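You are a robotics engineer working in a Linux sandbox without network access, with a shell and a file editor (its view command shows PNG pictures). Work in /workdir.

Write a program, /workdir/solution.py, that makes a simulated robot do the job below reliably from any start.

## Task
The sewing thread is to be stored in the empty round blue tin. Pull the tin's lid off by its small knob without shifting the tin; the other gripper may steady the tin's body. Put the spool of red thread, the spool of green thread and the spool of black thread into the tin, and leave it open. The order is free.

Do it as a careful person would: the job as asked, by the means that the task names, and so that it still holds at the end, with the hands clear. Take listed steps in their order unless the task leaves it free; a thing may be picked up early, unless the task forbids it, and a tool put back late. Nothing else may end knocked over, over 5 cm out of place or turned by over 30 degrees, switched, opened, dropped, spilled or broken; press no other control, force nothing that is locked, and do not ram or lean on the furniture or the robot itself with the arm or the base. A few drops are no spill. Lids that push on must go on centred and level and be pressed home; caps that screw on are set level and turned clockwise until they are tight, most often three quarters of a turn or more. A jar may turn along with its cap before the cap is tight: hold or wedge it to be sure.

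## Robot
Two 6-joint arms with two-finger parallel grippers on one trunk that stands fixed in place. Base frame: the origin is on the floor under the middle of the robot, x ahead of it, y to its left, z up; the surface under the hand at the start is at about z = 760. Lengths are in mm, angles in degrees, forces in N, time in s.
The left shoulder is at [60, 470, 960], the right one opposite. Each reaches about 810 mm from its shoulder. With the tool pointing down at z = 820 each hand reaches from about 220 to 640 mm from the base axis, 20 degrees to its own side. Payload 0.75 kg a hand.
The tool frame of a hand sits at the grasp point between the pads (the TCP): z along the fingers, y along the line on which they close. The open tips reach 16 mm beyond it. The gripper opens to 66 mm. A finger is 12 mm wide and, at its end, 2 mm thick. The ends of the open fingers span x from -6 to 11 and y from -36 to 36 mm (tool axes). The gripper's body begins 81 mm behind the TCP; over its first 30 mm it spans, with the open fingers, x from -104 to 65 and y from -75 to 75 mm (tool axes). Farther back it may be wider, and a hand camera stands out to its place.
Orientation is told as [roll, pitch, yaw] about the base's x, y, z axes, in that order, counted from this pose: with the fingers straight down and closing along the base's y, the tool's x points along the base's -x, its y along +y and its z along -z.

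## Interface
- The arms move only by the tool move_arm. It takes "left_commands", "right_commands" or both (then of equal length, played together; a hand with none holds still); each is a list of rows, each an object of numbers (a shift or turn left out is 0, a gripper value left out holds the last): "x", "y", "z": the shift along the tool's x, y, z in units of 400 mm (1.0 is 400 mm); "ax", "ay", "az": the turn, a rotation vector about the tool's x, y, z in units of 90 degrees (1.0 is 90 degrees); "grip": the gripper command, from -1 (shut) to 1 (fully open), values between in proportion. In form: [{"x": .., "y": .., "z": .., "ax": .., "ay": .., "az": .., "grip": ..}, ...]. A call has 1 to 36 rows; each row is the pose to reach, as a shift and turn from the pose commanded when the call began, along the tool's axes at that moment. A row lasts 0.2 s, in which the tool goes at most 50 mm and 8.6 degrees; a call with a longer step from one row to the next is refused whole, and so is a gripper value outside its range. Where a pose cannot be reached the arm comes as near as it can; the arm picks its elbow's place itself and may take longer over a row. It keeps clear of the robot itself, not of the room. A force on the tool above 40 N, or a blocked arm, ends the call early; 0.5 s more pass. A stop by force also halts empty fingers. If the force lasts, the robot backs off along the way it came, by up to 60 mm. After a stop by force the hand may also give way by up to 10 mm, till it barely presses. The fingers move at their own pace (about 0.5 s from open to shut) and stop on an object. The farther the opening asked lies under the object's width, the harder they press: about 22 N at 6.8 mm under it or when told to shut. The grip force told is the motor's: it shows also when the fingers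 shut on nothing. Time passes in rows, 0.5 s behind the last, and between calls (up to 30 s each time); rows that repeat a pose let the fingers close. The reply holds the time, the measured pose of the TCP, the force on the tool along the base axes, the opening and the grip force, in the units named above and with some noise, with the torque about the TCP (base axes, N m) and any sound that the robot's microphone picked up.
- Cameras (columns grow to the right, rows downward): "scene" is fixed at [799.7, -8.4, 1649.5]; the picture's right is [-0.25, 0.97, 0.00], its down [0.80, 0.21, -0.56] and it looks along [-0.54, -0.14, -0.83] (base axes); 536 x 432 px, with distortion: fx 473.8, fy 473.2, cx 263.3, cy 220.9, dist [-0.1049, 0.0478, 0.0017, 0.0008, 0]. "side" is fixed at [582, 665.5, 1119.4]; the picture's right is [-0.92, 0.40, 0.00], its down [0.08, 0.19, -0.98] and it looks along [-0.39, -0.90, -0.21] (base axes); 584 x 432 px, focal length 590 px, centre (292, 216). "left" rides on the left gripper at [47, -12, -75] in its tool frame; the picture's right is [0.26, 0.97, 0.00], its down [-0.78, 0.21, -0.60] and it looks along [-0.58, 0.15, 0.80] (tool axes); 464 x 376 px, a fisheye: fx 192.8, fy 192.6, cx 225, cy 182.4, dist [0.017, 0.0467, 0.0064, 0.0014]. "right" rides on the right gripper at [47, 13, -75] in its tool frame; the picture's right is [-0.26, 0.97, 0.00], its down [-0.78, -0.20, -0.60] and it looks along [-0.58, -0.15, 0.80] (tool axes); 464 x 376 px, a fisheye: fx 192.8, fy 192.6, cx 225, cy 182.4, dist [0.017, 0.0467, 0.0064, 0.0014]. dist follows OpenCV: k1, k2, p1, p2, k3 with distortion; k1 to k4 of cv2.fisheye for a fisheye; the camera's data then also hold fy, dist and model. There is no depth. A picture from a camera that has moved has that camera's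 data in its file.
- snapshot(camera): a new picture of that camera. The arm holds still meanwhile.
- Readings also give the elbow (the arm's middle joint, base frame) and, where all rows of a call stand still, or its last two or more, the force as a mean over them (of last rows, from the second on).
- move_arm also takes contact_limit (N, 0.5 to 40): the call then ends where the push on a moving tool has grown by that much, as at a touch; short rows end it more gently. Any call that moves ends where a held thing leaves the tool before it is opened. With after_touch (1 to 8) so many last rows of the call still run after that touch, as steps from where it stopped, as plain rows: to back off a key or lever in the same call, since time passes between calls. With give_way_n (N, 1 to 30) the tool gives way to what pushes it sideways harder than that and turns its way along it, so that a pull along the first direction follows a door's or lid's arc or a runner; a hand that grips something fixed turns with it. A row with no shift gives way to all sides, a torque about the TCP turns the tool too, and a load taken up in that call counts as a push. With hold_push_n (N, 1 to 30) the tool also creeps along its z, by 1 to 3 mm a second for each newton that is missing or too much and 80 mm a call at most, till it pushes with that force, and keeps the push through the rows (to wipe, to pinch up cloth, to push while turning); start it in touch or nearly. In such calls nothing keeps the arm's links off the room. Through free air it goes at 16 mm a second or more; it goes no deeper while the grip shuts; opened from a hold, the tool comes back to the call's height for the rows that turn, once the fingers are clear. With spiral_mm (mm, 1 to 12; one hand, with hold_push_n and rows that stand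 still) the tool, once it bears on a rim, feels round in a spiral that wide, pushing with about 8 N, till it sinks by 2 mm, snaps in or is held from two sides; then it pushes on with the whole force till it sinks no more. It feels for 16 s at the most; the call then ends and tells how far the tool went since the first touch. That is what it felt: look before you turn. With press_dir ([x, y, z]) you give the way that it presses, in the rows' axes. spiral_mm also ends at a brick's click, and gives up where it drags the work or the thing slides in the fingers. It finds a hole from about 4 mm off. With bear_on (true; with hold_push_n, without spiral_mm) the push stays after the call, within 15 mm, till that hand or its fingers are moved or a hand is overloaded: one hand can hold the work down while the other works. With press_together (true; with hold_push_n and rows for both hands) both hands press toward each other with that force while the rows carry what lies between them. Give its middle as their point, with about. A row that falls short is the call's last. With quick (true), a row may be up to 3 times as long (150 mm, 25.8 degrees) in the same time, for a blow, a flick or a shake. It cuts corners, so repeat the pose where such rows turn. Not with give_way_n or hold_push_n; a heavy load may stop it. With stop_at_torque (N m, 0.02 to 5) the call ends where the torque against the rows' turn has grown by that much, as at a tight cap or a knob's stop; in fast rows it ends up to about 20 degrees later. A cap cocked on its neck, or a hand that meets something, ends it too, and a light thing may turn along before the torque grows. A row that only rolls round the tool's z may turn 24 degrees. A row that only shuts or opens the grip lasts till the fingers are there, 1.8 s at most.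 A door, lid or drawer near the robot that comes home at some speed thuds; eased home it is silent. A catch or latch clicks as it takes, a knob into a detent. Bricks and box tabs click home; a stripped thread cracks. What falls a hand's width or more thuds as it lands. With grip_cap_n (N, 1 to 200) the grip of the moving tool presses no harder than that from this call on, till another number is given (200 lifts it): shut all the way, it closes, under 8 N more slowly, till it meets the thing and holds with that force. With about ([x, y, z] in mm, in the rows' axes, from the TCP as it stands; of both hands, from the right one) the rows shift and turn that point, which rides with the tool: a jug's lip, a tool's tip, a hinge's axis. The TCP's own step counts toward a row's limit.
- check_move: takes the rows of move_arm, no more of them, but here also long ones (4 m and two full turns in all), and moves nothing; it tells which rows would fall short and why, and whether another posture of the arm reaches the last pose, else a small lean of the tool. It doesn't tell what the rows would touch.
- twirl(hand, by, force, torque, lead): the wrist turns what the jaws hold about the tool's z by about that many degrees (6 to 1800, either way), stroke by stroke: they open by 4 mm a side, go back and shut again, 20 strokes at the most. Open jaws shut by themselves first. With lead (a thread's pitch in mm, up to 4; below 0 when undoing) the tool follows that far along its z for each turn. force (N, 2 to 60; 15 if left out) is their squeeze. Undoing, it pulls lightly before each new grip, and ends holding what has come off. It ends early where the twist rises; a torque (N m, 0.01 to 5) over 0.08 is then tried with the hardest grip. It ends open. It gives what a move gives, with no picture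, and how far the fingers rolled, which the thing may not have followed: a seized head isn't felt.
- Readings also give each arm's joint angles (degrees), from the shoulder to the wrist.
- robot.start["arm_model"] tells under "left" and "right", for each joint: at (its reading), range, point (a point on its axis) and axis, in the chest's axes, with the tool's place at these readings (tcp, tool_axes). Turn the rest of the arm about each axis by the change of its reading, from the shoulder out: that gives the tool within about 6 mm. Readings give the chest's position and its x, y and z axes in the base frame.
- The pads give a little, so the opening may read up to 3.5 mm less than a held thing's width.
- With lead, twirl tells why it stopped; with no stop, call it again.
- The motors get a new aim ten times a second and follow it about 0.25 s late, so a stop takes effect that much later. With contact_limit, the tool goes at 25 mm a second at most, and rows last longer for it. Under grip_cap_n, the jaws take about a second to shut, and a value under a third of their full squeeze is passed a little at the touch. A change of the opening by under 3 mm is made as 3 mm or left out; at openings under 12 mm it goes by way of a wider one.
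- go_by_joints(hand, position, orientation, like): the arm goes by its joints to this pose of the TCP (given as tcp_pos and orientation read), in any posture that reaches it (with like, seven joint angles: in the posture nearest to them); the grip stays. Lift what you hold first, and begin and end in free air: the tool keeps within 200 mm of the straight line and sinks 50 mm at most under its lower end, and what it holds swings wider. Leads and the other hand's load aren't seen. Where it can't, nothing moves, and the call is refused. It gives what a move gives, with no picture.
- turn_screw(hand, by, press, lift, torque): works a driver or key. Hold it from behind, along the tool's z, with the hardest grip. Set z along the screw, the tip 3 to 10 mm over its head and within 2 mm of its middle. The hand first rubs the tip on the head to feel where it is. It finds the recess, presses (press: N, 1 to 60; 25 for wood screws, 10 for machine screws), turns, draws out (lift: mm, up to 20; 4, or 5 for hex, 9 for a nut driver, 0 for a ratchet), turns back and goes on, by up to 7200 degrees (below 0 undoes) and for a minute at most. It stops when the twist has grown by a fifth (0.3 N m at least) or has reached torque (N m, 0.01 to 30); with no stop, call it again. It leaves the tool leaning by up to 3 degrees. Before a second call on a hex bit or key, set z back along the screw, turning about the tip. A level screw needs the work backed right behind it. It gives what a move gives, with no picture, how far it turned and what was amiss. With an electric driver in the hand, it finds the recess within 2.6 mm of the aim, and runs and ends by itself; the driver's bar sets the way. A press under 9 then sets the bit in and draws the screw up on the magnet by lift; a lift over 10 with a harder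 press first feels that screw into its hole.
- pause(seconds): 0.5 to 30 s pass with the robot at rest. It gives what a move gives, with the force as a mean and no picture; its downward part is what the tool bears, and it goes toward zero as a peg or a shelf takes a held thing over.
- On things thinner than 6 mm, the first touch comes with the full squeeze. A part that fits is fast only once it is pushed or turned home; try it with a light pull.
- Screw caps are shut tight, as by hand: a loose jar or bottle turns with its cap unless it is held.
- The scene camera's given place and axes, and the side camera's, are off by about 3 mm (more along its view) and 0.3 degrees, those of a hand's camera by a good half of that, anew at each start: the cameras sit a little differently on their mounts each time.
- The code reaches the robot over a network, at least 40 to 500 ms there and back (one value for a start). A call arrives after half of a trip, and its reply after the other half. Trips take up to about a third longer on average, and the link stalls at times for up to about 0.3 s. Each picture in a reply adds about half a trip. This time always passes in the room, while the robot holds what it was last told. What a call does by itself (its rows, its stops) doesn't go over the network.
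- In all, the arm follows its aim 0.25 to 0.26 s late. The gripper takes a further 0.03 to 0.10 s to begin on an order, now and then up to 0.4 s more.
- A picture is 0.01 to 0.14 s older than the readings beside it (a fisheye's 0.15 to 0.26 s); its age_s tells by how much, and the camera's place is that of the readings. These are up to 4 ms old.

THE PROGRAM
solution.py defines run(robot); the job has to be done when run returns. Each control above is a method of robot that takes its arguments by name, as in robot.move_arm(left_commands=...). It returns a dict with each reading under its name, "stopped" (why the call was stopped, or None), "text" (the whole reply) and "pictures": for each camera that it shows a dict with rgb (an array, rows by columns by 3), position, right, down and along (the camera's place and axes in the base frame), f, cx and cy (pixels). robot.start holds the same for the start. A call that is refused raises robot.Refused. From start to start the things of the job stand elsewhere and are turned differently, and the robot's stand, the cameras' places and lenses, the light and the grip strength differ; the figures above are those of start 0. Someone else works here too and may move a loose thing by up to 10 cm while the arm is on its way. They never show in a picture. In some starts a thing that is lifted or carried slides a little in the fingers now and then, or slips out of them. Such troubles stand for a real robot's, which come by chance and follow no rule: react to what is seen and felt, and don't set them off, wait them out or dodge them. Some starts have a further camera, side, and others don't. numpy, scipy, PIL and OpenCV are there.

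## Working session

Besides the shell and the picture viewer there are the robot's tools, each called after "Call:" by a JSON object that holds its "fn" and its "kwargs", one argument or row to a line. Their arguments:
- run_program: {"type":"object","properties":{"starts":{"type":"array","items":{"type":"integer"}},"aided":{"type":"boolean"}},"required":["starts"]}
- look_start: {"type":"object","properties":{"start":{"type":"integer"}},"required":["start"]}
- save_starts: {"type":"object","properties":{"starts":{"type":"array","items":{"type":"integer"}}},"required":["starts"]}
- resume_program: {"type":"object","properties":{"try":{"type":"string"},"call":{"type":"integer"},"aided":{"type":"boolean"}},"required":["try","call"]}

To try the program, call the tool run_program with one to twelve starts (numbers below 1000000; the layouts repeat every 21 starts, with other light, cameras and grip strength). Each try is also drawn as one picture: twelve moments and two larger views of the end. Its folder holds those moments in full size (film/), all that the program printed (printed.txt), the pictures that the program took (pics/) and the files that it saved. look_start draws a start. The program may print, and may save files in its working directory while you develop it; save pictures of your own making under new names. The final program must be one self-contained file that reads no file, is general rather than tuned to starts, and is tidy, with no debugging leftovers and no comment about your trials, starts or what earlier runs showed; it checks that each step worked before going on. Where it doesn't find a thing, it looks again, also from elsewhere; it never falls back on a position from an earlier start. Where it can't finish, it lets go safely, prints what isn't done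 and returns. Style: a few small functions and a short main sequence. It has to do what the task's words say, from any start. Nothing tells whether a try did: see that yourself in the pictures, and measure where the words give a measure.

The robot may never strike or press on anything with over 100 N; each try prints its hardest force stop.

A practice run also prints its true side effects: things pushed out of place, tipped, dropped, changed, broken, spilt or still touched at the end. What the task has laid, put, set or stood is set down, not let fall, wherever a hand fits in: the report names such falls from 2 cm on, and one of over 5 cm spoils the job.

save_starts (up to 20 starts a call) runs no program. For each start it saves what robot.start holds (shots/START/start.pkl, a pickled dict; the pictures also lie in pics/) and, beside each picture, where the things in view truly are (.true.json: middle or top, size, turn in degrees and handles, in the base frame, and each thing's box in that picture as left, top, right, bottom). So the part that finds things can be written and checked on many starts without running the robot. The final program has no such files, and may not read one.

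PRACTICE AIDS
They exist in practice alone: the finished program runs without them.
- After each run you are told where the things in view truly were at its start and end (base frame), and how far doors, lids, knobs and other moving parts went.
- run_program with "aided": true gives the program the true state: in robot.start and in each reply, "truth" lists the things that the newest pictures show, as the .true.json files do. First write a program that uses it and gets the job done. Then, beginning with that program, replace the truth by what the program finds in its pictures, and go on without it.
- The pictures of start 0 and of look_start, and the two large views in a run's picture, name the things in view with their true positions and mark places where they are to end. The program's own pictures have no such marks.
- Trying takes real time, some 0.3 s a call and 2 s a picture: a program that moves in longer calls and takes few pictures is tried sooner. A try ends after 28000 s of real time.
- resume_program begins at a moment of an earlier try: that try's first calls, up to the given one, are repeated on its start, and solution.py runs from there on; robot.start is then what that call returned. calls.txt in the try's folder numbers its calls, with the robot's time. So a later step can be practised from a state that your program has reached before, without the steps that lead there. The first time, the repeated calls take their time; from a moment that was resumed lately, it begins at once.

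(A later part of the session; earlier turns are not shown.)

View /workdir/dev/scene_a.png

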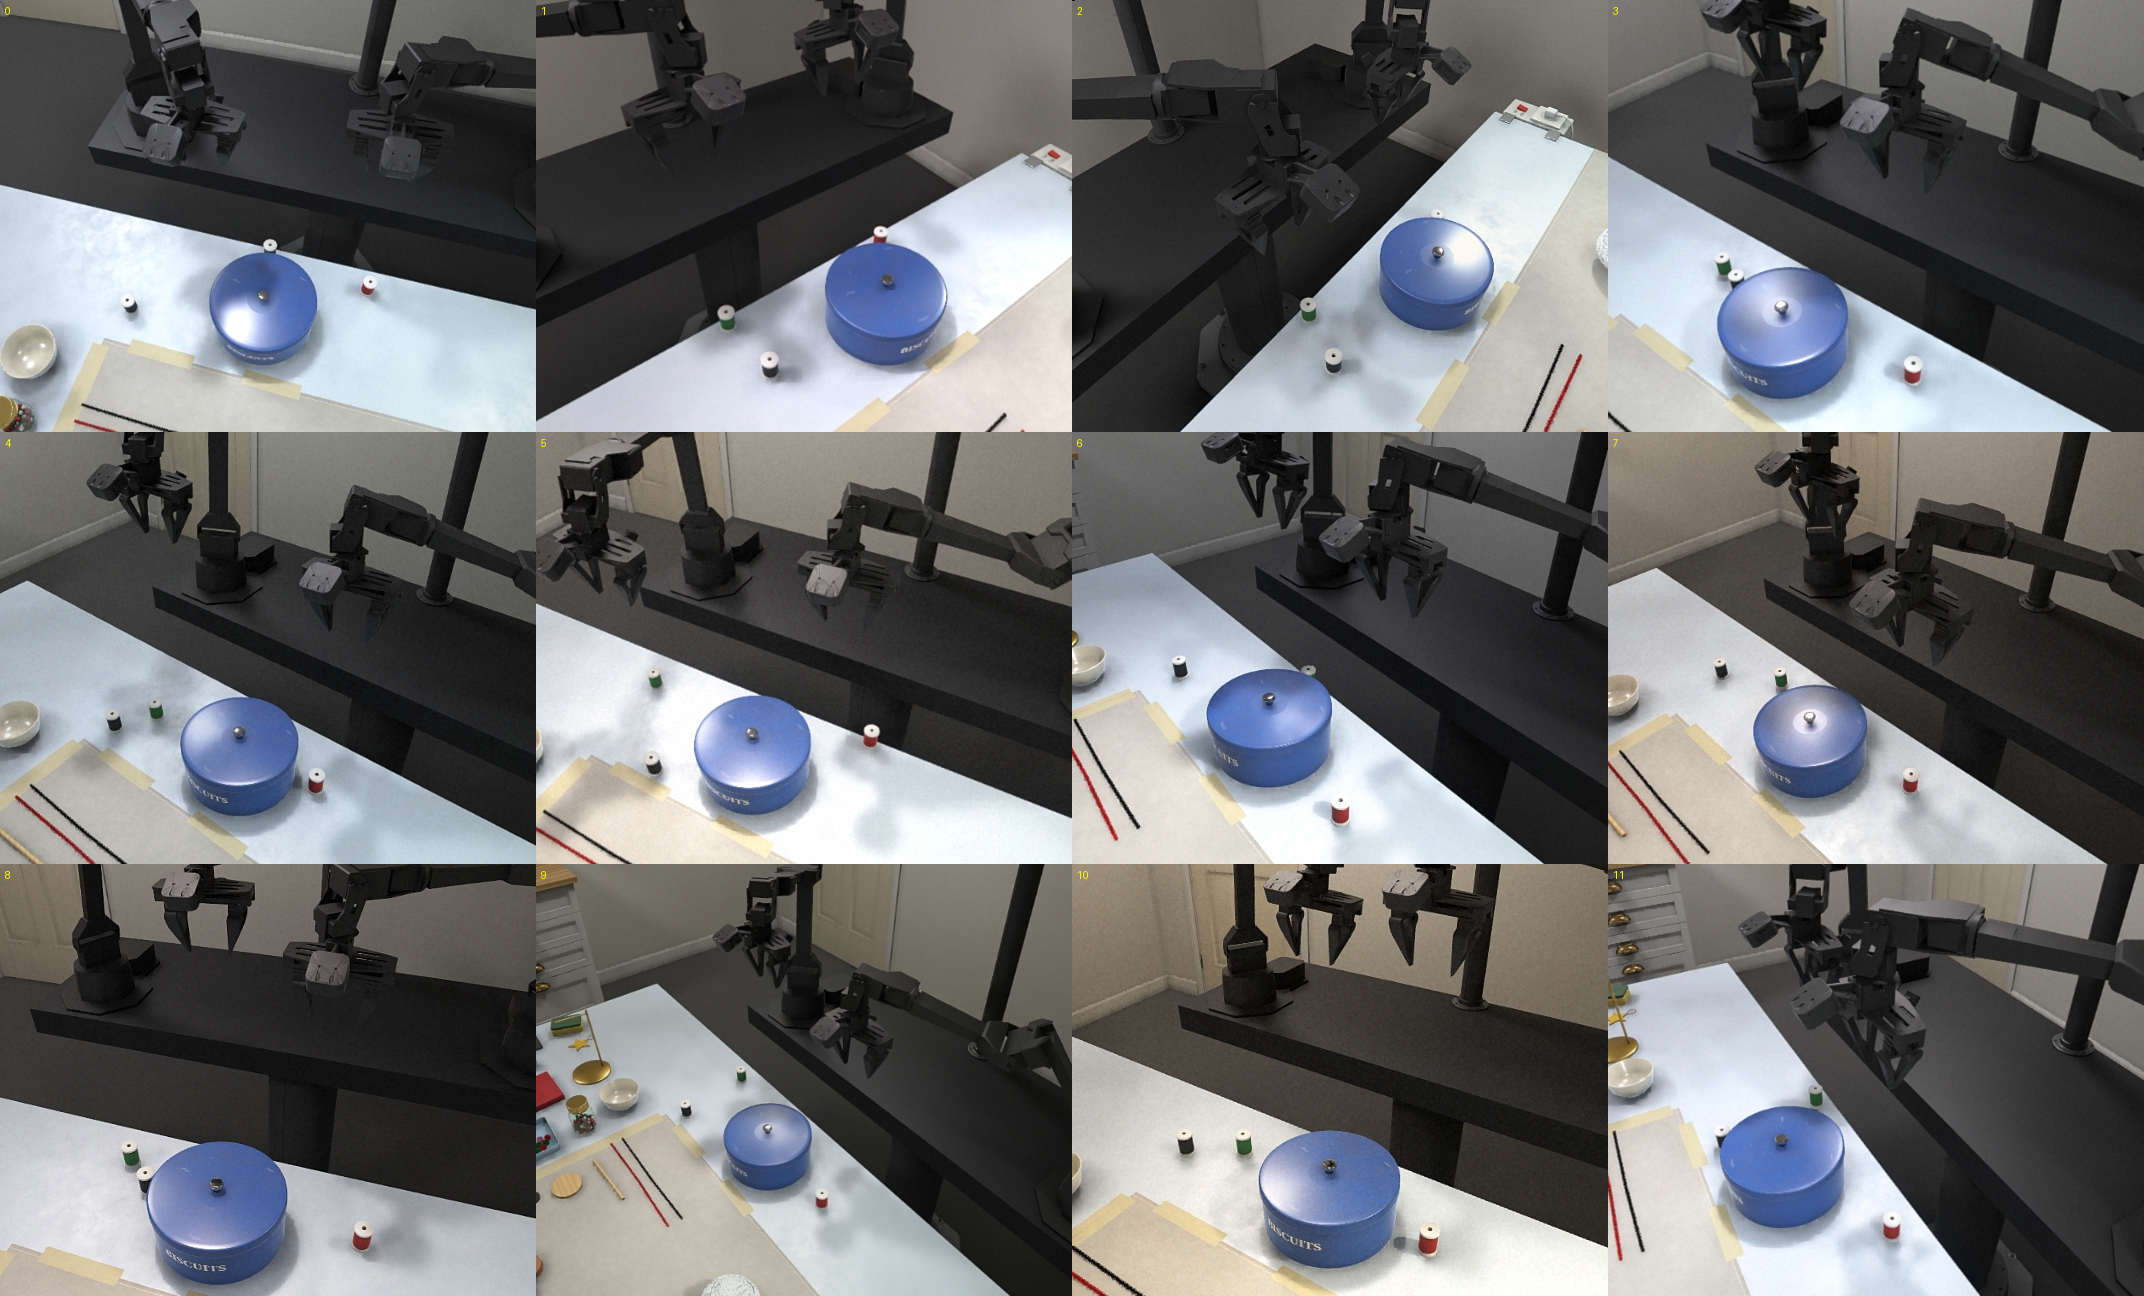

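View /workdir/dev/scene_b.png

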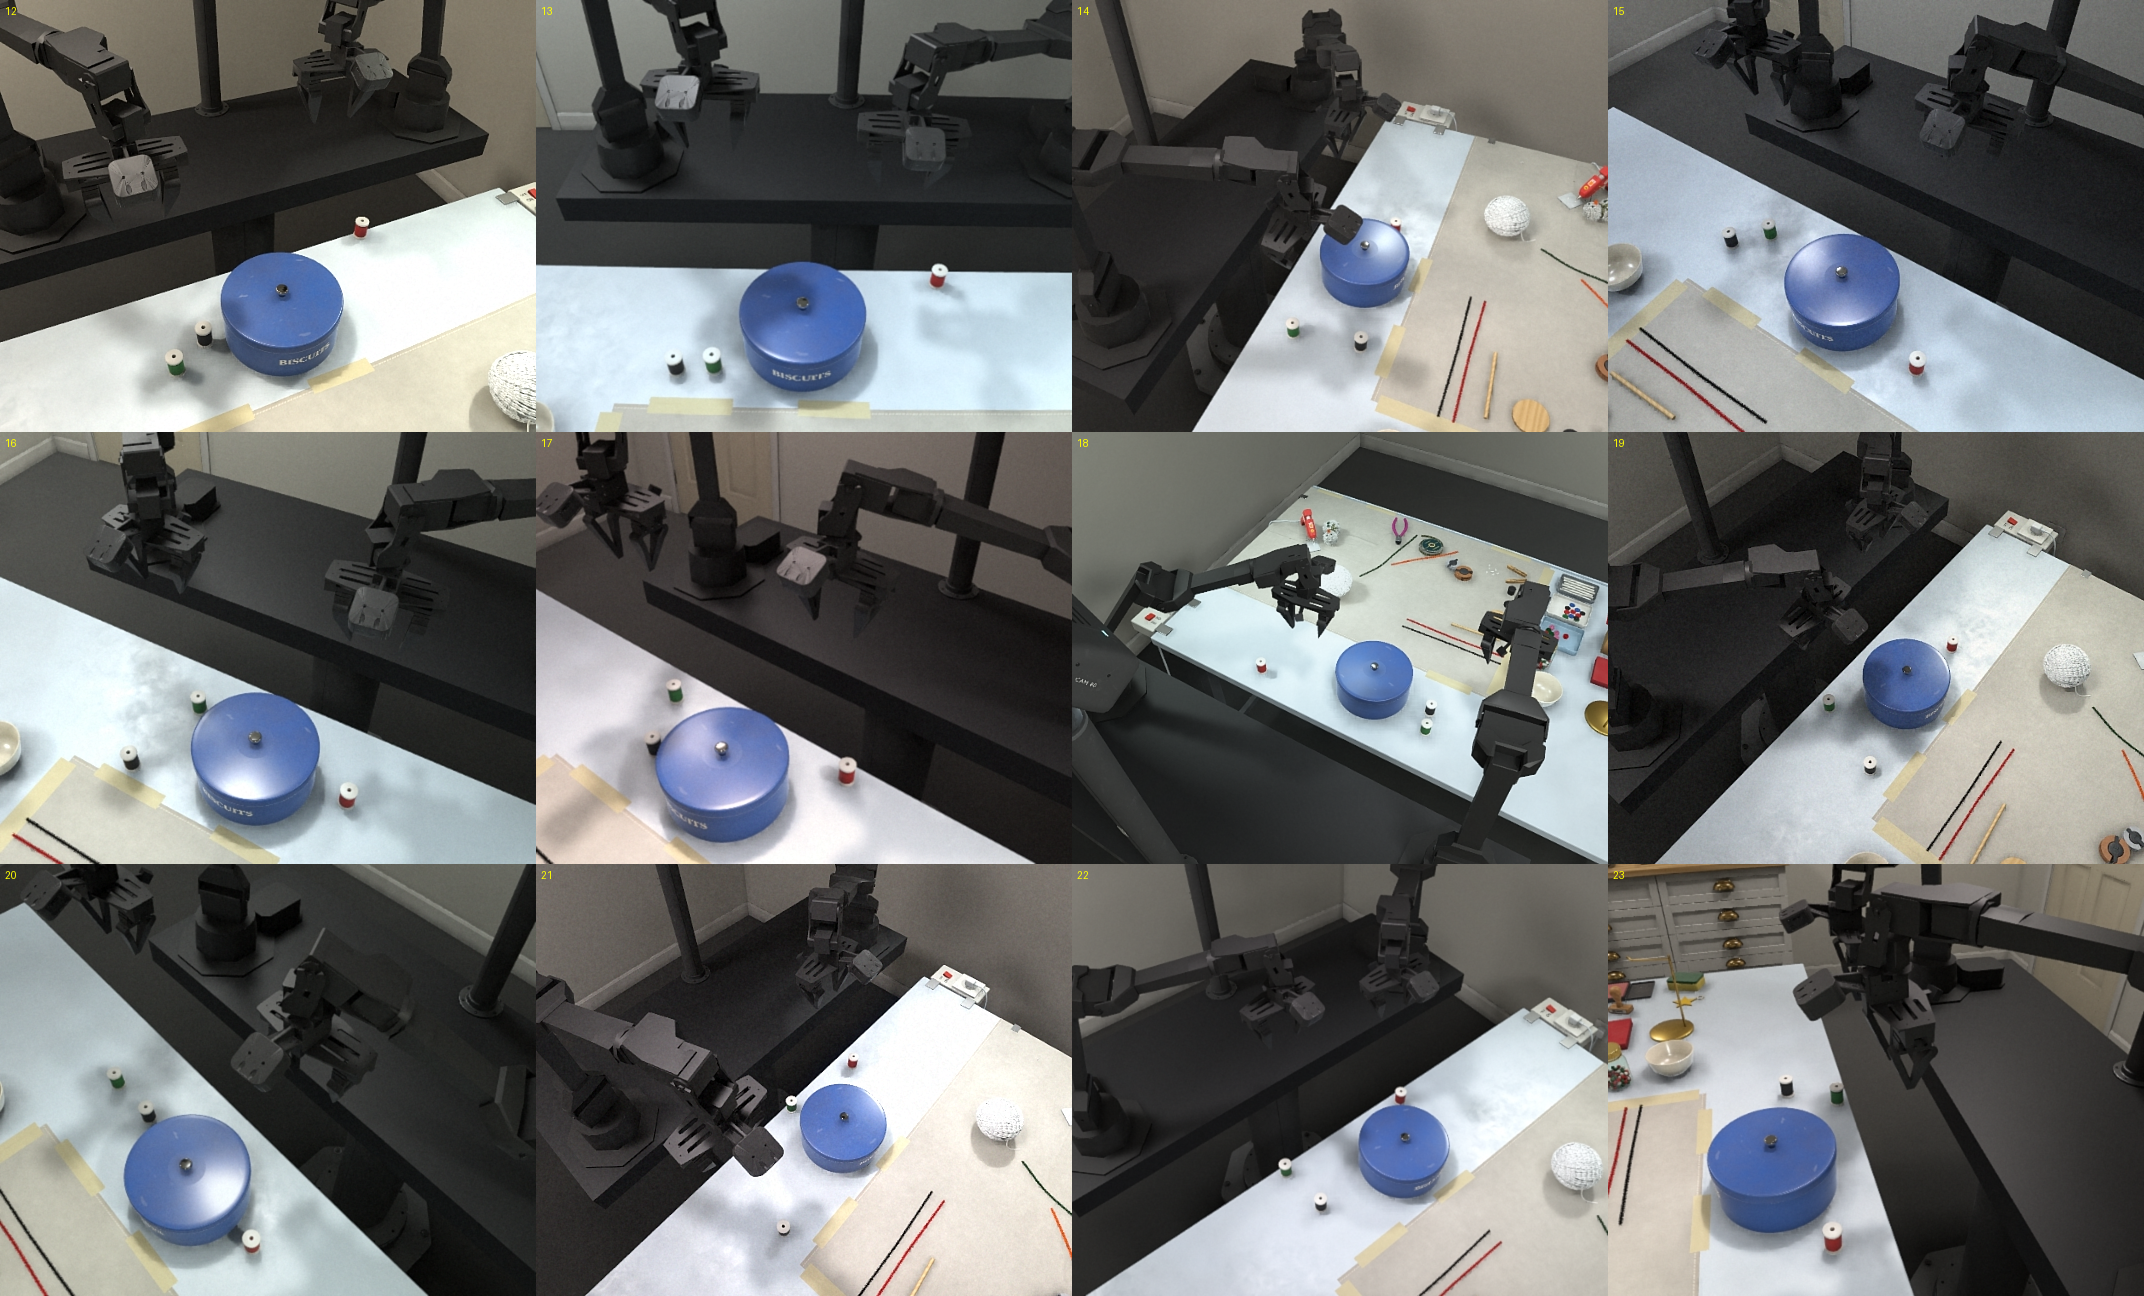

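```bash
cd /workdir; cat > dev/sheet.py <<'E'
import pickle, sys, numpy as np
from PIL import Image, ImageDraw
cam=sys.argv[1]; starts=[int(x) for x in sys.argv[2:]]
ims=[]
for s in starts:
    d=pickle.load(open(f'shots/{s}/start.pkl','rb'))
    im=Image.fromarray(d['pictures'][cam]['rgb']); ImageDraw.Draw(im).text((5,5),str(s),fill=(255,255,0)); ims.append(im)
    print(s,d['pictures'][cam]['position'],d['pictures'][cam]['f'])
w,h=ims[0].size
n=3
W=Image.new('RGB',(w*n,h*((len(ims)+n-1)//n)))
for i,im in enumerate(ims): W.paste(im,(w*(i%n),h*(i//n)))
W.save(f'dev/sheet_{cam}.png')
E
python3 dev/sheet.py side 0 1 2 3 4 5; python3 dev/sheet.py right 1 2 3 4 5 8
```

```text
0 [ 582.   665.5 1119.4] 590.3
1 [ 225.   717.4 1167.6] 542.7
2 [ 310.2  714.  1172.1] 518.1
3 [ 313.2 -818.  1228.3] 519.9
4 [ 704.2  897.2 1367. ] 593.5
5 [1070.9  743.3 1228.9] 593.5
1 [ 262.8 -159.6 1155. ] 192.8
2 [ 324.2 -179.5 1107.1] 192.8
3 [ 236.1 -198.8 1221.2] 192.8
4 [ 294.6 -340.2 1190.7] 192.8
5 [ 394.3 -341.2 1138.5] 192.8
8 [ 219.7  -99.2 1158.1] 192.8
```

View /workdir/dev/sheet_side.png

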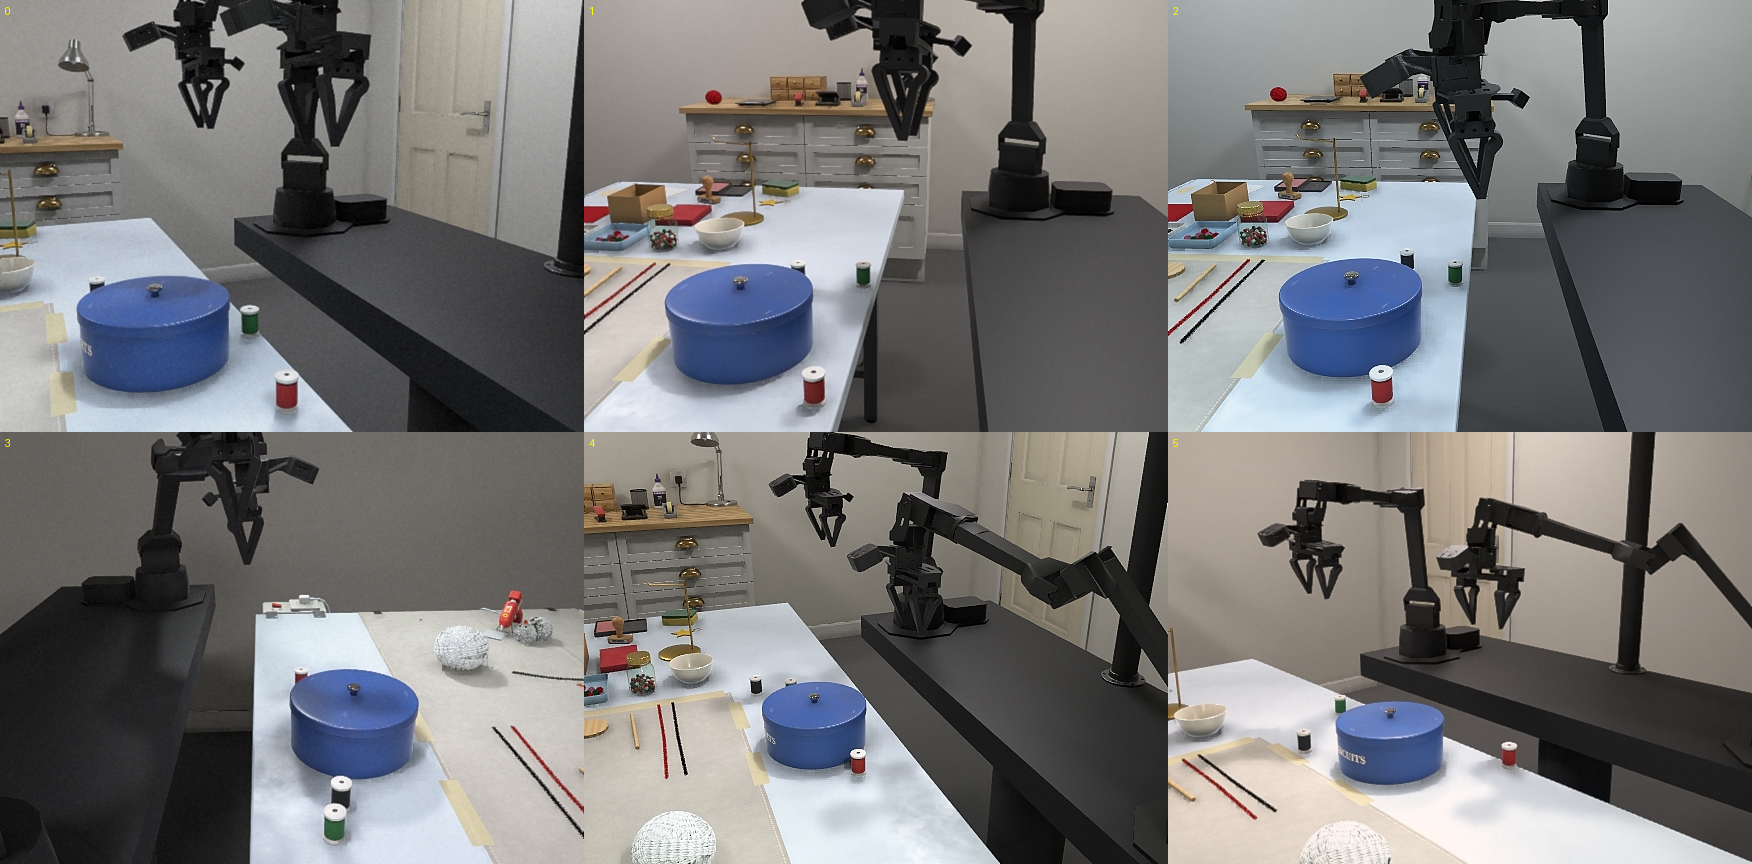

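View /workdir/dev/sheet_right.png

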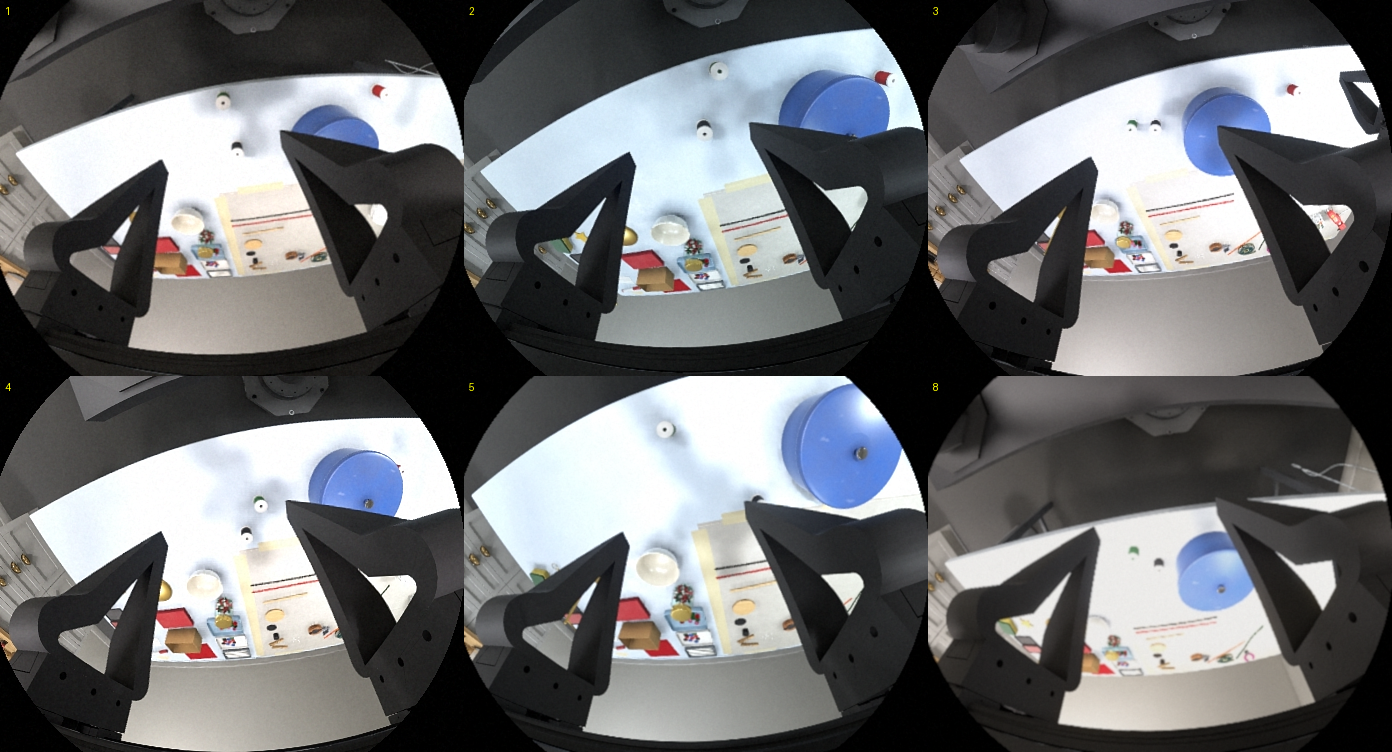

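```bash
cd /workdir; cat > dev/base_exp.py <<'E'
import numpy as np, pickle
from scipy.spatial.transform import Rotation as Rot
R0=np.diag([-1.,1.,-1.])
def ori(rpy): return Rot.from_euler('xyz',rpy,degrees=True).as_matrix()@R0
def tool(yaw,lean): return Rot.from_euler('z',yaw,degrees=True).as_matrix()@Rot.from_euler('y',-lean,degrees=True).as_matrix()@R0
class Rig:
    def __init__(s,robot):
        s.r=robot; s.last=robot.start; s.cmd={h:s.pose(h) for h in('left','right')}; s.log=[('start',robot.start)]
    def pose(s,h): return np.array(s.last[h+'_tcp_pos']),ori(s.last[h+'_orientation'])
    def rec(s,tag,rep,h=None):
        s.last=rep; s.log.append((tag,rep))
        if h: print(len(s.log)-1,tag,'t',rep['time'],'cmd',np.round(s.cmd[h][0],1),'pos',rep[h+'_tcp_pos'],rep[h+'_orientation'],'F',rep[h+'_ft_force'],'T',rep[h+'_wrist_torque'],'gap',rep[h+'_finger_gap'],rep[h+'_finger_force'],'stop',rep['stopped'],list(rep.get('pictures',{})))
    def rows(s,h,p,R,step=40,grip=None,hold=0):
        p0,Rc=s.cmd[h]; d=Rc.T@(np.array(p,float)-p0); w=Rot.from_matrix(Rc.T@R).as_rotvec(degrees=True)
        n=int(max(1,np.ceil(np.linalg.norm(d)/step),np.ceil(np.linalg.norm(w)/8)))
        out=[]
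        for k in list(range(1,n+1))+[n]*hold:
            r=dict(zip(('x','y','z','ax','ay','az'),map(float,np.r_[d*k/n/400,w*k/n/90])))
            if grip is not None: r['grip']=grip
            out.append(r)
        return out
    def move(s,h,p,R=None,step=40,grip=None,hold=0,tag='move',**kw):
        if R is None: R=s.cmd[h][1]
        rep=s.r.move_arm(**{h+'_commands':s.rows(h,p,R,step,grip,hold)},**kw)
        s.cmd[h]=(np.array(p,float),R); s.rec(tag,rep,h)
        if rep['stopped']: print(rep['text']); s.cmd[h]=s.pose(h)
        return rep
    def goto(s,h,p,R,n=2,**kw):
        p=np.array(p,float); s.move(h,p+s.cmd[h][0]-s.pose(h)[0],R,**kw)
        for i in range(n):
            e=p-s.pose(h)[0]
            if np.linalg.norm(e)<1: break
            s.move(h,s.cmd[h][0]+e,tag='fix')
    def snap(s,c):
        rep=s.r.snapshot(camera=c); s.log.append(('snap '+c,rep)); 
        print(len(s.log)-1,'snap',c,[(t['name'],t['centre'],t.get('tilt')) for t in rep.get('truth',[]) if t['name'] in('lid','trimmings tin')] if isinstance(rep.get('truth'),list) else rep.get('truth'))
        return rep
    def save(s): pickle.dump(s.log,open('log.pkl','wb'))
E
cat dev/base_exp.py > solution.py; cat >> solution.py <<'E'
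def run(robot):
    g=Rig(robot)
    try:
        print(robot.start['truth'])
        h='right'; R=tool(0,0)
        g.goto(h,[450,-100,960],R); print(g.last['text']); g.snap('right')
        g.goto(h,[450,-100,900],R); g.snap('right');g.snap('side')
        g.goto(h,[450,-100,872],R,grip=0.3,step=10); g.snap('right');g.snap('side');g.snap('scene')
    finally: g.save()
E
```

```text
(no output)
```

Call:
{"fn": "run_program", "kwargs": {
  "starts": [0],
  "aided": true
}}

```text
start 0: the program ran to its end; ended at 7 s after 12 calls; force stops 0; side effects: none; picture: runs/003_start0/film.png
truly, at the start (base frame, mm): trimmings tin middle [450.0, -100.0, 802.0], turned 90.0 degrees; thread spool middle [339.0, 92.0, 781.0], turned -31.0 degrees; thread spool middle [308.0, -123.0, 781.0], turned 179.0 degrees; thread spool middle [503.0, -361.0, 781.0], turned -118.0 degrees; lid middle [450.0, -100.0, 848.0], turned 90.0 degrees
truly, at the end (base frame, mm): trimmings tin middle [450.0, -100.0, 802.0], turned 90.0 degrees; thread spool middle [339.0, 92.0, 781.0], turned -31.0 degrees; thread spool middle [308.0, -123.0, 781.0], turned 179.0 degrees; thread spool middle [503.0, -361.0, 781.0], turned -118.0 degrees; lid middle [450.0, -100.0, 848.0], turned 90.0 degrees; pipe cleaner middle [703.0, -222.0, 763.0]; pipe cleaner middle [732.0, -223.0, 763.0]; coiling dowel middle [785.0, -270.0, 765.0], turned 94.0 degrees; yarn ball middle [729.0, 179.0, 806.0], turned 110.0 degrees
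': [503.0, -361.0, 781.0], 'size': [28.0, 28.0, 43.0], 'yaw': -118.0, 'tilt': 0, 'foot_top_z': [760.0, 803.0]}, {'name': 'lid', 'centre': [450.0, -100.0, 848.0], 'size': [202.0, 202.0, 34.0], 'yaw': 90.0, 'tilt': 0, 'foot_top_z': [831.0, 865.0], 'handles': [[450.0, -100.0, 860.0]]}]
1 move t 1.8 cmd [ 450. -100.  960.] pos [449.7, -101.4, 962.6] [0.0, -0.2, 0.0] F [-17.1, -15.7, -5.2] T [0.35, -0.2, 0.05] gap 66.0 0.0 stop None []
2 fix t 2.6 cmd [450.3 -98.6 957.4] pos [450.8, -99.5, 960.6] [0.0, -0.2, 0.0] F [-17.1, -17.7, -5.0] T [0.3, -0.18, 0.0] gap 66.0 0.1 stop None []
3 fix t 3.4 cmd [449.5 -99.1 956.8] pos [450.6, -99.2, 960.5] [0.0, -0.2, 0.0] F [-8.2, -8.3, -0.5] T [0.01, 0.14, 0.05] gap 66.0 0.0 stop None []
time: 3.4
left_tcp_pos: [283.4, 63.2, 1074.7]
left_orientation: [0.7, 0.4, -0.1]
left_ft_force: [4.1, -8.0, 5.9]
left_wrist_torque: [0.32, 0.21, -0.02]
left_finger_gap: 66.0
left_finger_force: 0.0
left_joint angles: [61.2, 23.3, 0.0, 54.6, 0.0, 102.8, 61.1]
left_elbow: [144.0, 318.2, 1211.9]
right_tcp_pos: [450.6, -99.2, 960.5]
right_orientation: [0.0, -0.2, 0.0]
right_ft_force: [-8.2, -8.3, -0.5]
right_wrist_torque: [0.01, 0.14, 0.05]
right_finger_gap: 66.0
right_finger_force: 0.0
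right_joint angles: [43.6, 40.0, 0.0, 48.4, -0.1, 91.5, 43.5]
right_elbow: [232.9, -306.2, 1151.9]
right joints allow a turn about the tool's z of: [130.0, -210.0]
chest position: [0.1, -0.1, 960.1]
chest axes: [[1.0, 0.0, 0.0], [0.0, 1.0, 0.0], [0.0, 0.0, 1.0]]
4 snap right [('trimmings tin', [450.0, -100.0, 802.0], 0), ('lid', [450.0, -100.0, 848.0], 0)]
5 move t 4.5 cmd [448.9 -99.9 896.3] pos [450.4, -99.0, 904.4] [0.2, -0.4, 0.0] F [1.9, 0.1, 6.0] T [-0.18, 0.33, 0.04] gap 66.0 0.1 stop None []
6 fix t 5.3 cmd [ 448.5 -100.9  891.9] pos [450.1, -99.6, 899.2] [0.2, -0.4, 0.0] F [1.9, 2.3, 5.4] T [-0.25, 0.38, 0.01] gap 66.0 0.2 stop None []
7 snap right [('trimmings tin', [450.0, -100.0, 802.0], 0), ('lid', [450.0, -100.0, 848.0], 0)]
8 snap side [('trimmings tin', [450.0, -100.0, 802.0], 0), ('lid', [450.0, -100.0, 848.0], 0)]
9 move t 6.8 cmd [ 448.4 -101.3  864.7] pos [449.7, -99.5, 871.6] [0.3, -0.4, 0.0] F [2.1, 2.1, 4.3] T [-0.42, 0.25, 0.01] gap 43.0 0.2 stop None []
10 snap right [('trimmings tin', [450.0, -100.0, 802.0], 0), ('lid', [450.0, -100.0, 848.0], 0)]
11 snap side [('trimmings tin', [450.0, -100.0, 802.0], 0), ('lid', [450.0, -100.0, 848.0], 0)]
12 snap scene [('trimmings tin', [450.0, -100.0, 802.0], 0), ('lid', [450.0, -100.0, 848.0], 0)]
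```

```bash
cd /workdir; ls runs/003_start0 runs/003_start0/pics; cat runs/003_start0/calls.txt | cut -c1-200; cat > dev/tile.py <<'E'
import sys
from PIL import Image, ImageDraw
# usage: tile.py out ncols scale files[:x0,y0,x1,y1]
out,n,sc=sys.argv[1],int(sys.argv[2]),float(sys.argv[3]); ims=[]
for a in sys.argv[4:]:
    f,_,c=a.partition(':'); im=Image.open(f).convert('RGB')
    if c: im=im.crop([int(x) for x in c.split(',')])
    im=im.resize((int(im.width*sc),int(im.height*sc)),Image.BICUBIC); ImageDraw.Draw(im).text((3,3),f.split('runs/')[-1].replace('/pics','')[-34:],fill=(255,255,0)); ims.append(im)
w=max(i.width for i in ims);h=max(i.height for i in ims)
W=Image.new('RGB',(w*n,h*((len(ims)+n-1)//n)))
for i,im in enumerate(ims): W.paste(im,(w*(i%n),h*(i//n)))
W.save(out)
E
python3 dev/tile.py dev/t.png 3 1.2 $(ls runs/003_start0/pics/*.png | grep -v 000_)
```

```text
runs/003_start0:
calls.txt
film
film.png
log.pkl
pics
printed.txt
solution.py

runs/003_start0/pics:
000_left.json
000_left.png
000_right.json
000_right.png
000_scene.json
000_scene.png
000_side.json
000_side.png
004_right.json
004_right.png
008_right.json
008_right.png
009_side.json
009_side.png
011_right.json
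011_right.png
012_side.json
012_side.png
013_scene.json
013_scene.png
1 1.8 s move_arm
2 2.6 s move_arm
3 3.4 s move_arm
4 3.5 s snapshot
5 4.5 s move_arm
6 5.3 s move_arm
7 5.4 s snapshot
8 5.5 s snapshot
9 6.8 s move_arm
10 6.9 s snapshot
11 7.0 s snapshot
12 7.2 s snapshot
```

View /workdir/dev/t.png

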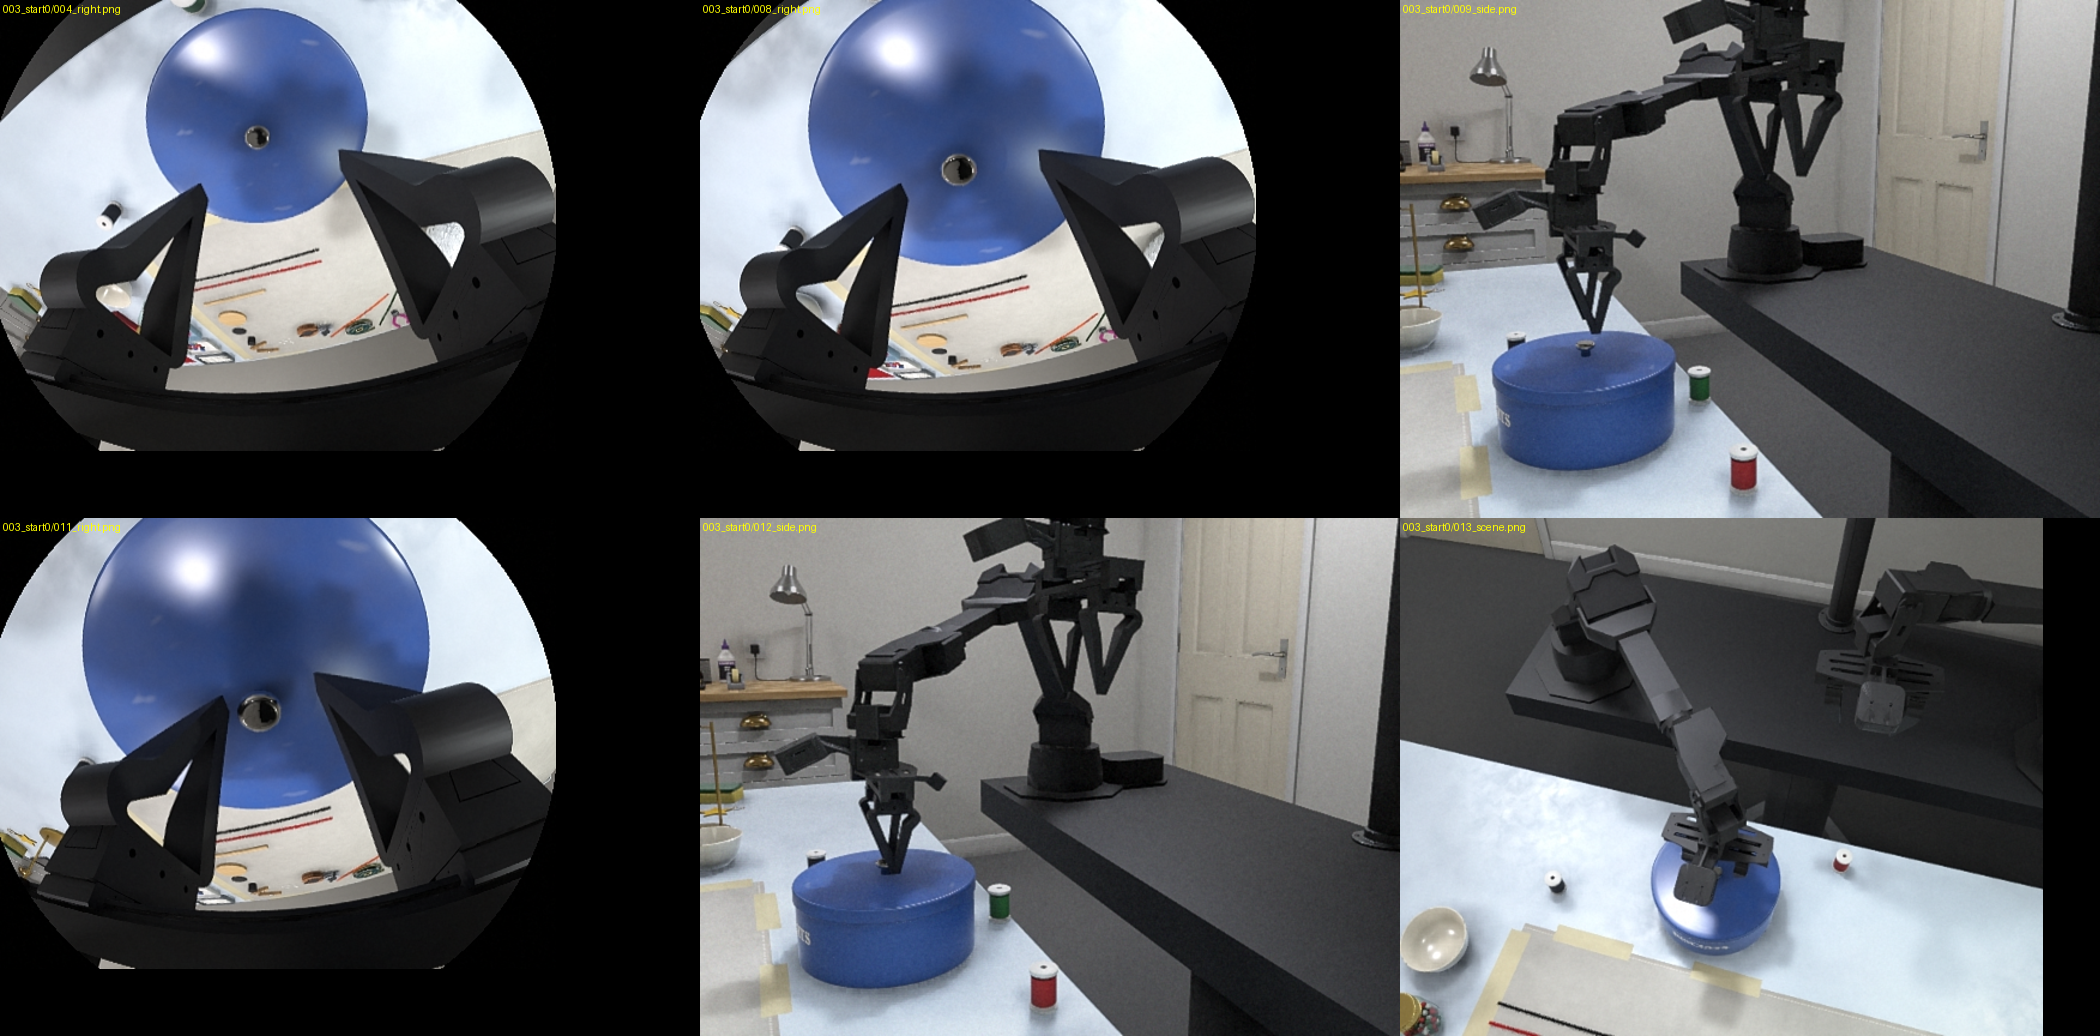

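```bash
cd /workdir; python3 dev/tile.py dev/t.png 3 8 runs/003_start0/pics/009_side.png:120,255,190,315 runs/003_start0/pics/012_side.png:120,255,190,315 runs/003_start0/pics/011_right.png:180,125,270,195
cat dev/base_exp.py > solution.py; cat >> solution.py <<'E'
def run(robot):
    g=Rig(robot)
    try:
        h='right'; R=tool(0,0)
        g.goto(h,[451,-104,900],R,grip=0.3)
        g.goto(h,[451,-104,867],R,step=10); g.snap('right');g.snap('side')
        g.move(h,g.cmd[h][0],grip=-1,hold=4); g.snap('right');g.snap('side')
        for i in range(8):
            g.move(h,g.cmd[h][0]+[0,0,6],step=2,hold=2); g.snap('side')
        g.snap('right')
    finally: g.save()
E
```

```text
(no output)
```

View /workdir/dev/t.png

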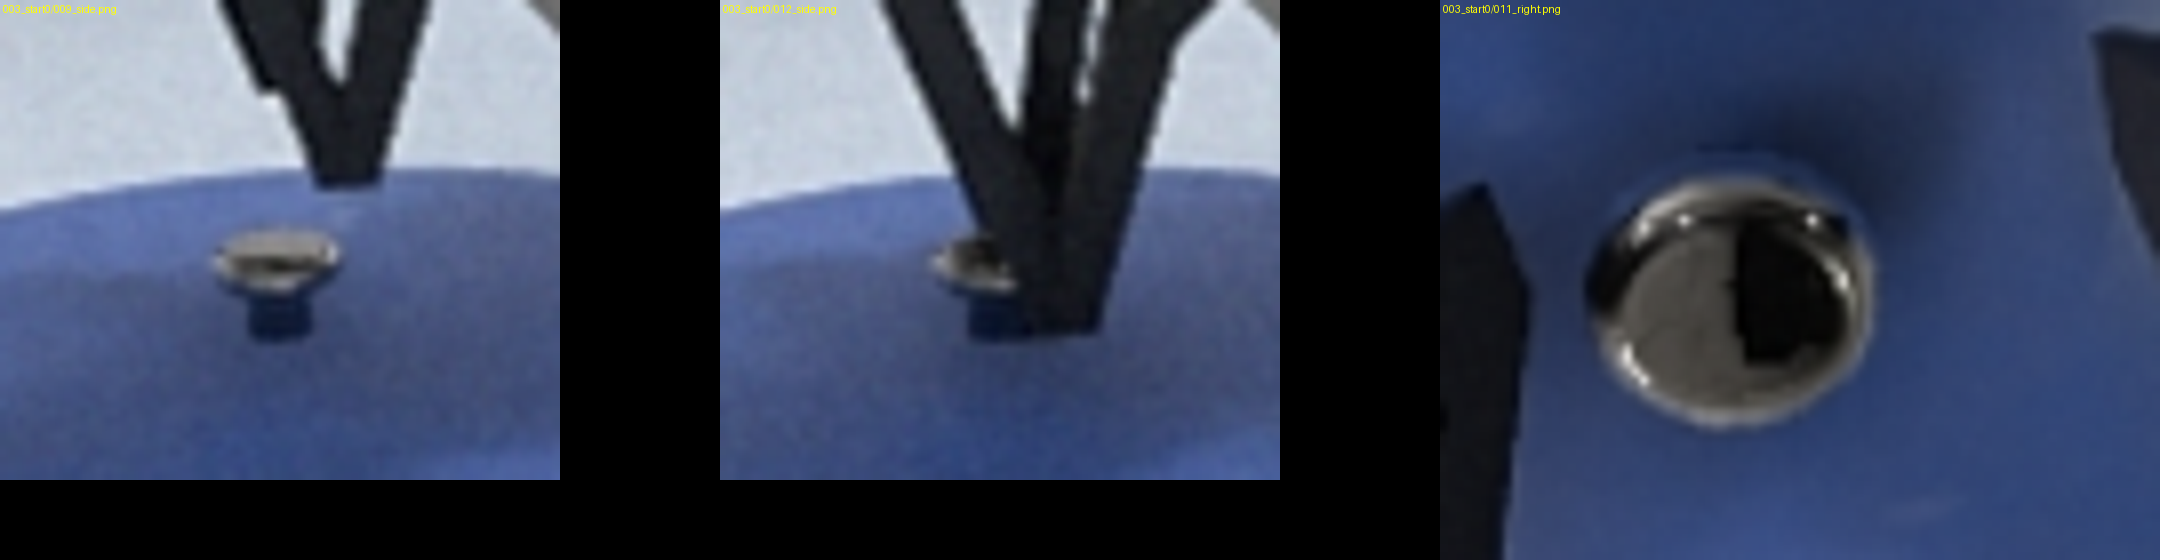

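Call:
{"fn": "run_program", "kwargs": {
  "starts": [0],
  "aided": true
}}

```text
start 0: the program ran to its end; ended at 23 s after 27 calls; force stops 0; side effects: tin/cap is still touched; picture: runs/004_start0/film.png
truly, at the start (base frame, mm): trimmings tin middle [450.0, -100.0, 802.0], turned 90.0 degrees; thread spool middle [339.0, 92.0, 781.0], turned -31.0 degrees; thread spool middle [308.0, -123.0, 781.0], turned 179.0 degrees; thread spool middle [503.0, -361.0, 781.0], turned -118.0 degrees; lid middle [450.0, -100.0, 848.0], turned 90.0 degrees
truly, at the end (base frame, mm): trimmings tin middle [446.0, -101.0, 802.0], turned 90.0 degrees; thread spool middle [339.0, 92.0, 781.0], turned -31.0 degrees; thread spool middle [308.0, -123.0, 781.0], turned 179.0 degrees; thread spool middle [503.0, -361.0, 781.0], turned -118.0 degrees; lid middle [446.0, -102.0, 868.0], turned 90.0 degrees; pipe cleaner middle [703.0, -222.0, 763.0]; pipe cleaner middle [732.0, -223.0, 763.0]; coiling dowel middle [785.0, -270.0, 765.0], turned 94.0 degrees; yarn ball middle [729.0, 179.0, 806.0], turned 110.0 degrees
2.0], 0), ('lid', [450.0, -100.0, 848.0], 0)]
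8 move t 8.0 cmd [ 450.2 -105.4  860.4] pos [451.6, -103.4, 866.2] [0.3, -0.4, 0.0] F [-0.2, 0.8, 6.7] T [-0.29, 0.1, -0.01] gap 20.2 22.2 stop None []
9 snap right [('trimmings tin', [450.0, -98.0, 802.0], 0), ('lid', [450.0, -98.0, 848.0], 0)]
10 snap side [('trimmings tin', [450.0, -98.0, 802.0], 0), ('lid', [450.0, -98.0, 848.0], 0)]
11 move t 9.9 cmd [ 450.2 -105.4  866.4] pos [451.3, -103.6, 866.2] [0.2, -0.3, -0.1] F [-1.4, -0.2, 0.0] T [0.38, -0.46, 0.01] gap 20.2 22.5 stop None []
12 snap side [('trimmings tin', [450.0, -98.0, 802.0], 0), ('lid', [450.0, -98.0, 848.0], 0)]
13 move t 11.7 cmd [ 450.2 -105.4  872.4] pos [448.7, -105.8, 866.5] [-0.3, 0.4, -0.1] F [-8.8, -9.0, -2.7] T [0.3, -0.35, 0.01] gap 20.2 22.1 stop None []
14 snap side [('trimmings tin', [448.0, -100.0, 802.0], 0), ('lid', [448.0, -100.0, 848.0], 0)]
15 move t 13.6 cmd [ 450.2 -105.4  878.4] pos [448.9, -105.5, 870.2] [-0.6, 0.7, 0.0] F [-10.1, -8.2, -5.8] T [0.28, -0.35, 0.02] gap 20.2 22.1 stop None []
16 snap side [('trimmings tin', [448.0, -100.0, 802.0], 0), ('lid', [448.0, -100.0, 852.0], 0)]
17 move t 15.3 cmd [ 450.2 -105.4  884.4] pos [448.2, -106.4, 871.7] [-0.8, 1.0, 0.0] F [-5.7, -5.5, -6.0] T [0.31, -0.36, 0.01] gap 20.2 22.6 stop None []
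18 snap side [('trimmings tin', [447.0, -100.0, 802.0], 0), ('lid', [447.0, -101.0, 853.0], 1)]
19 move t 17.1 cmd [ 450.2 -105.4  890.4] pos [448.1, -106.4, 875.9] [-1.0, 1.2, 0.0] F [-5.2, -4.4, -8.1] T [0.29, -0.34, -0.03] gap 20.2 22.0 stop None []
20 snap side [('trimmings tin', [447.0, -101.0, 802.0], 0), ('lid', [447.0, -101.0, 857.0], 1)]
21 move t 18.8 cmd [ 450.2 -105.4  896.4] pos [447.7, -107.0, 878.3] [-1.3, 1.4, -0.1] F [-2.8, -2.0, -8.5] T [0.31, -0.34, -0.01] gap 20.2 22.3 stop None []
22 snap side [('trimmings tin', [446.0, -101.0, 802.0], 0), ('lid', [446.0, -102.0, 860.0], 1)]
23 move t 20.5 cmd [ 450.2 -105.4  902.4] pos [447.4, -107.3, 881.7] [-1.5, 1.6, -0.1] F [-0.8, -1.3, -9.3] T [0.3, -0.33, 0.01] gap 20.2 22.0 stop None []
24 snap side [('trimmings tin', [446.0, -101.0, 802.0], 0), ('lid', [446.0, -102.0, 863.0], 2)]
25 move t 22.3 cmd [ 450.2 -105.4  908.4] pos [447.6, -107.2, 886.3] [-1.6, 1.8, -0.1] F [4.0, 5.8, -7.5] T [0.16, -0.18, -0.02] gap 20.2 22.3 stop None []
26 snap side [('trimmings tin', [446.0, -101.0, 802.0], 0), ('lid', [446.0, -102.0, 868.0], 2)]
27 snap right [('trimmings tin', [446.0, -101.0, 802.0], 0), ('lid', [446.0, -102.0, 868.0], 2)]
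```

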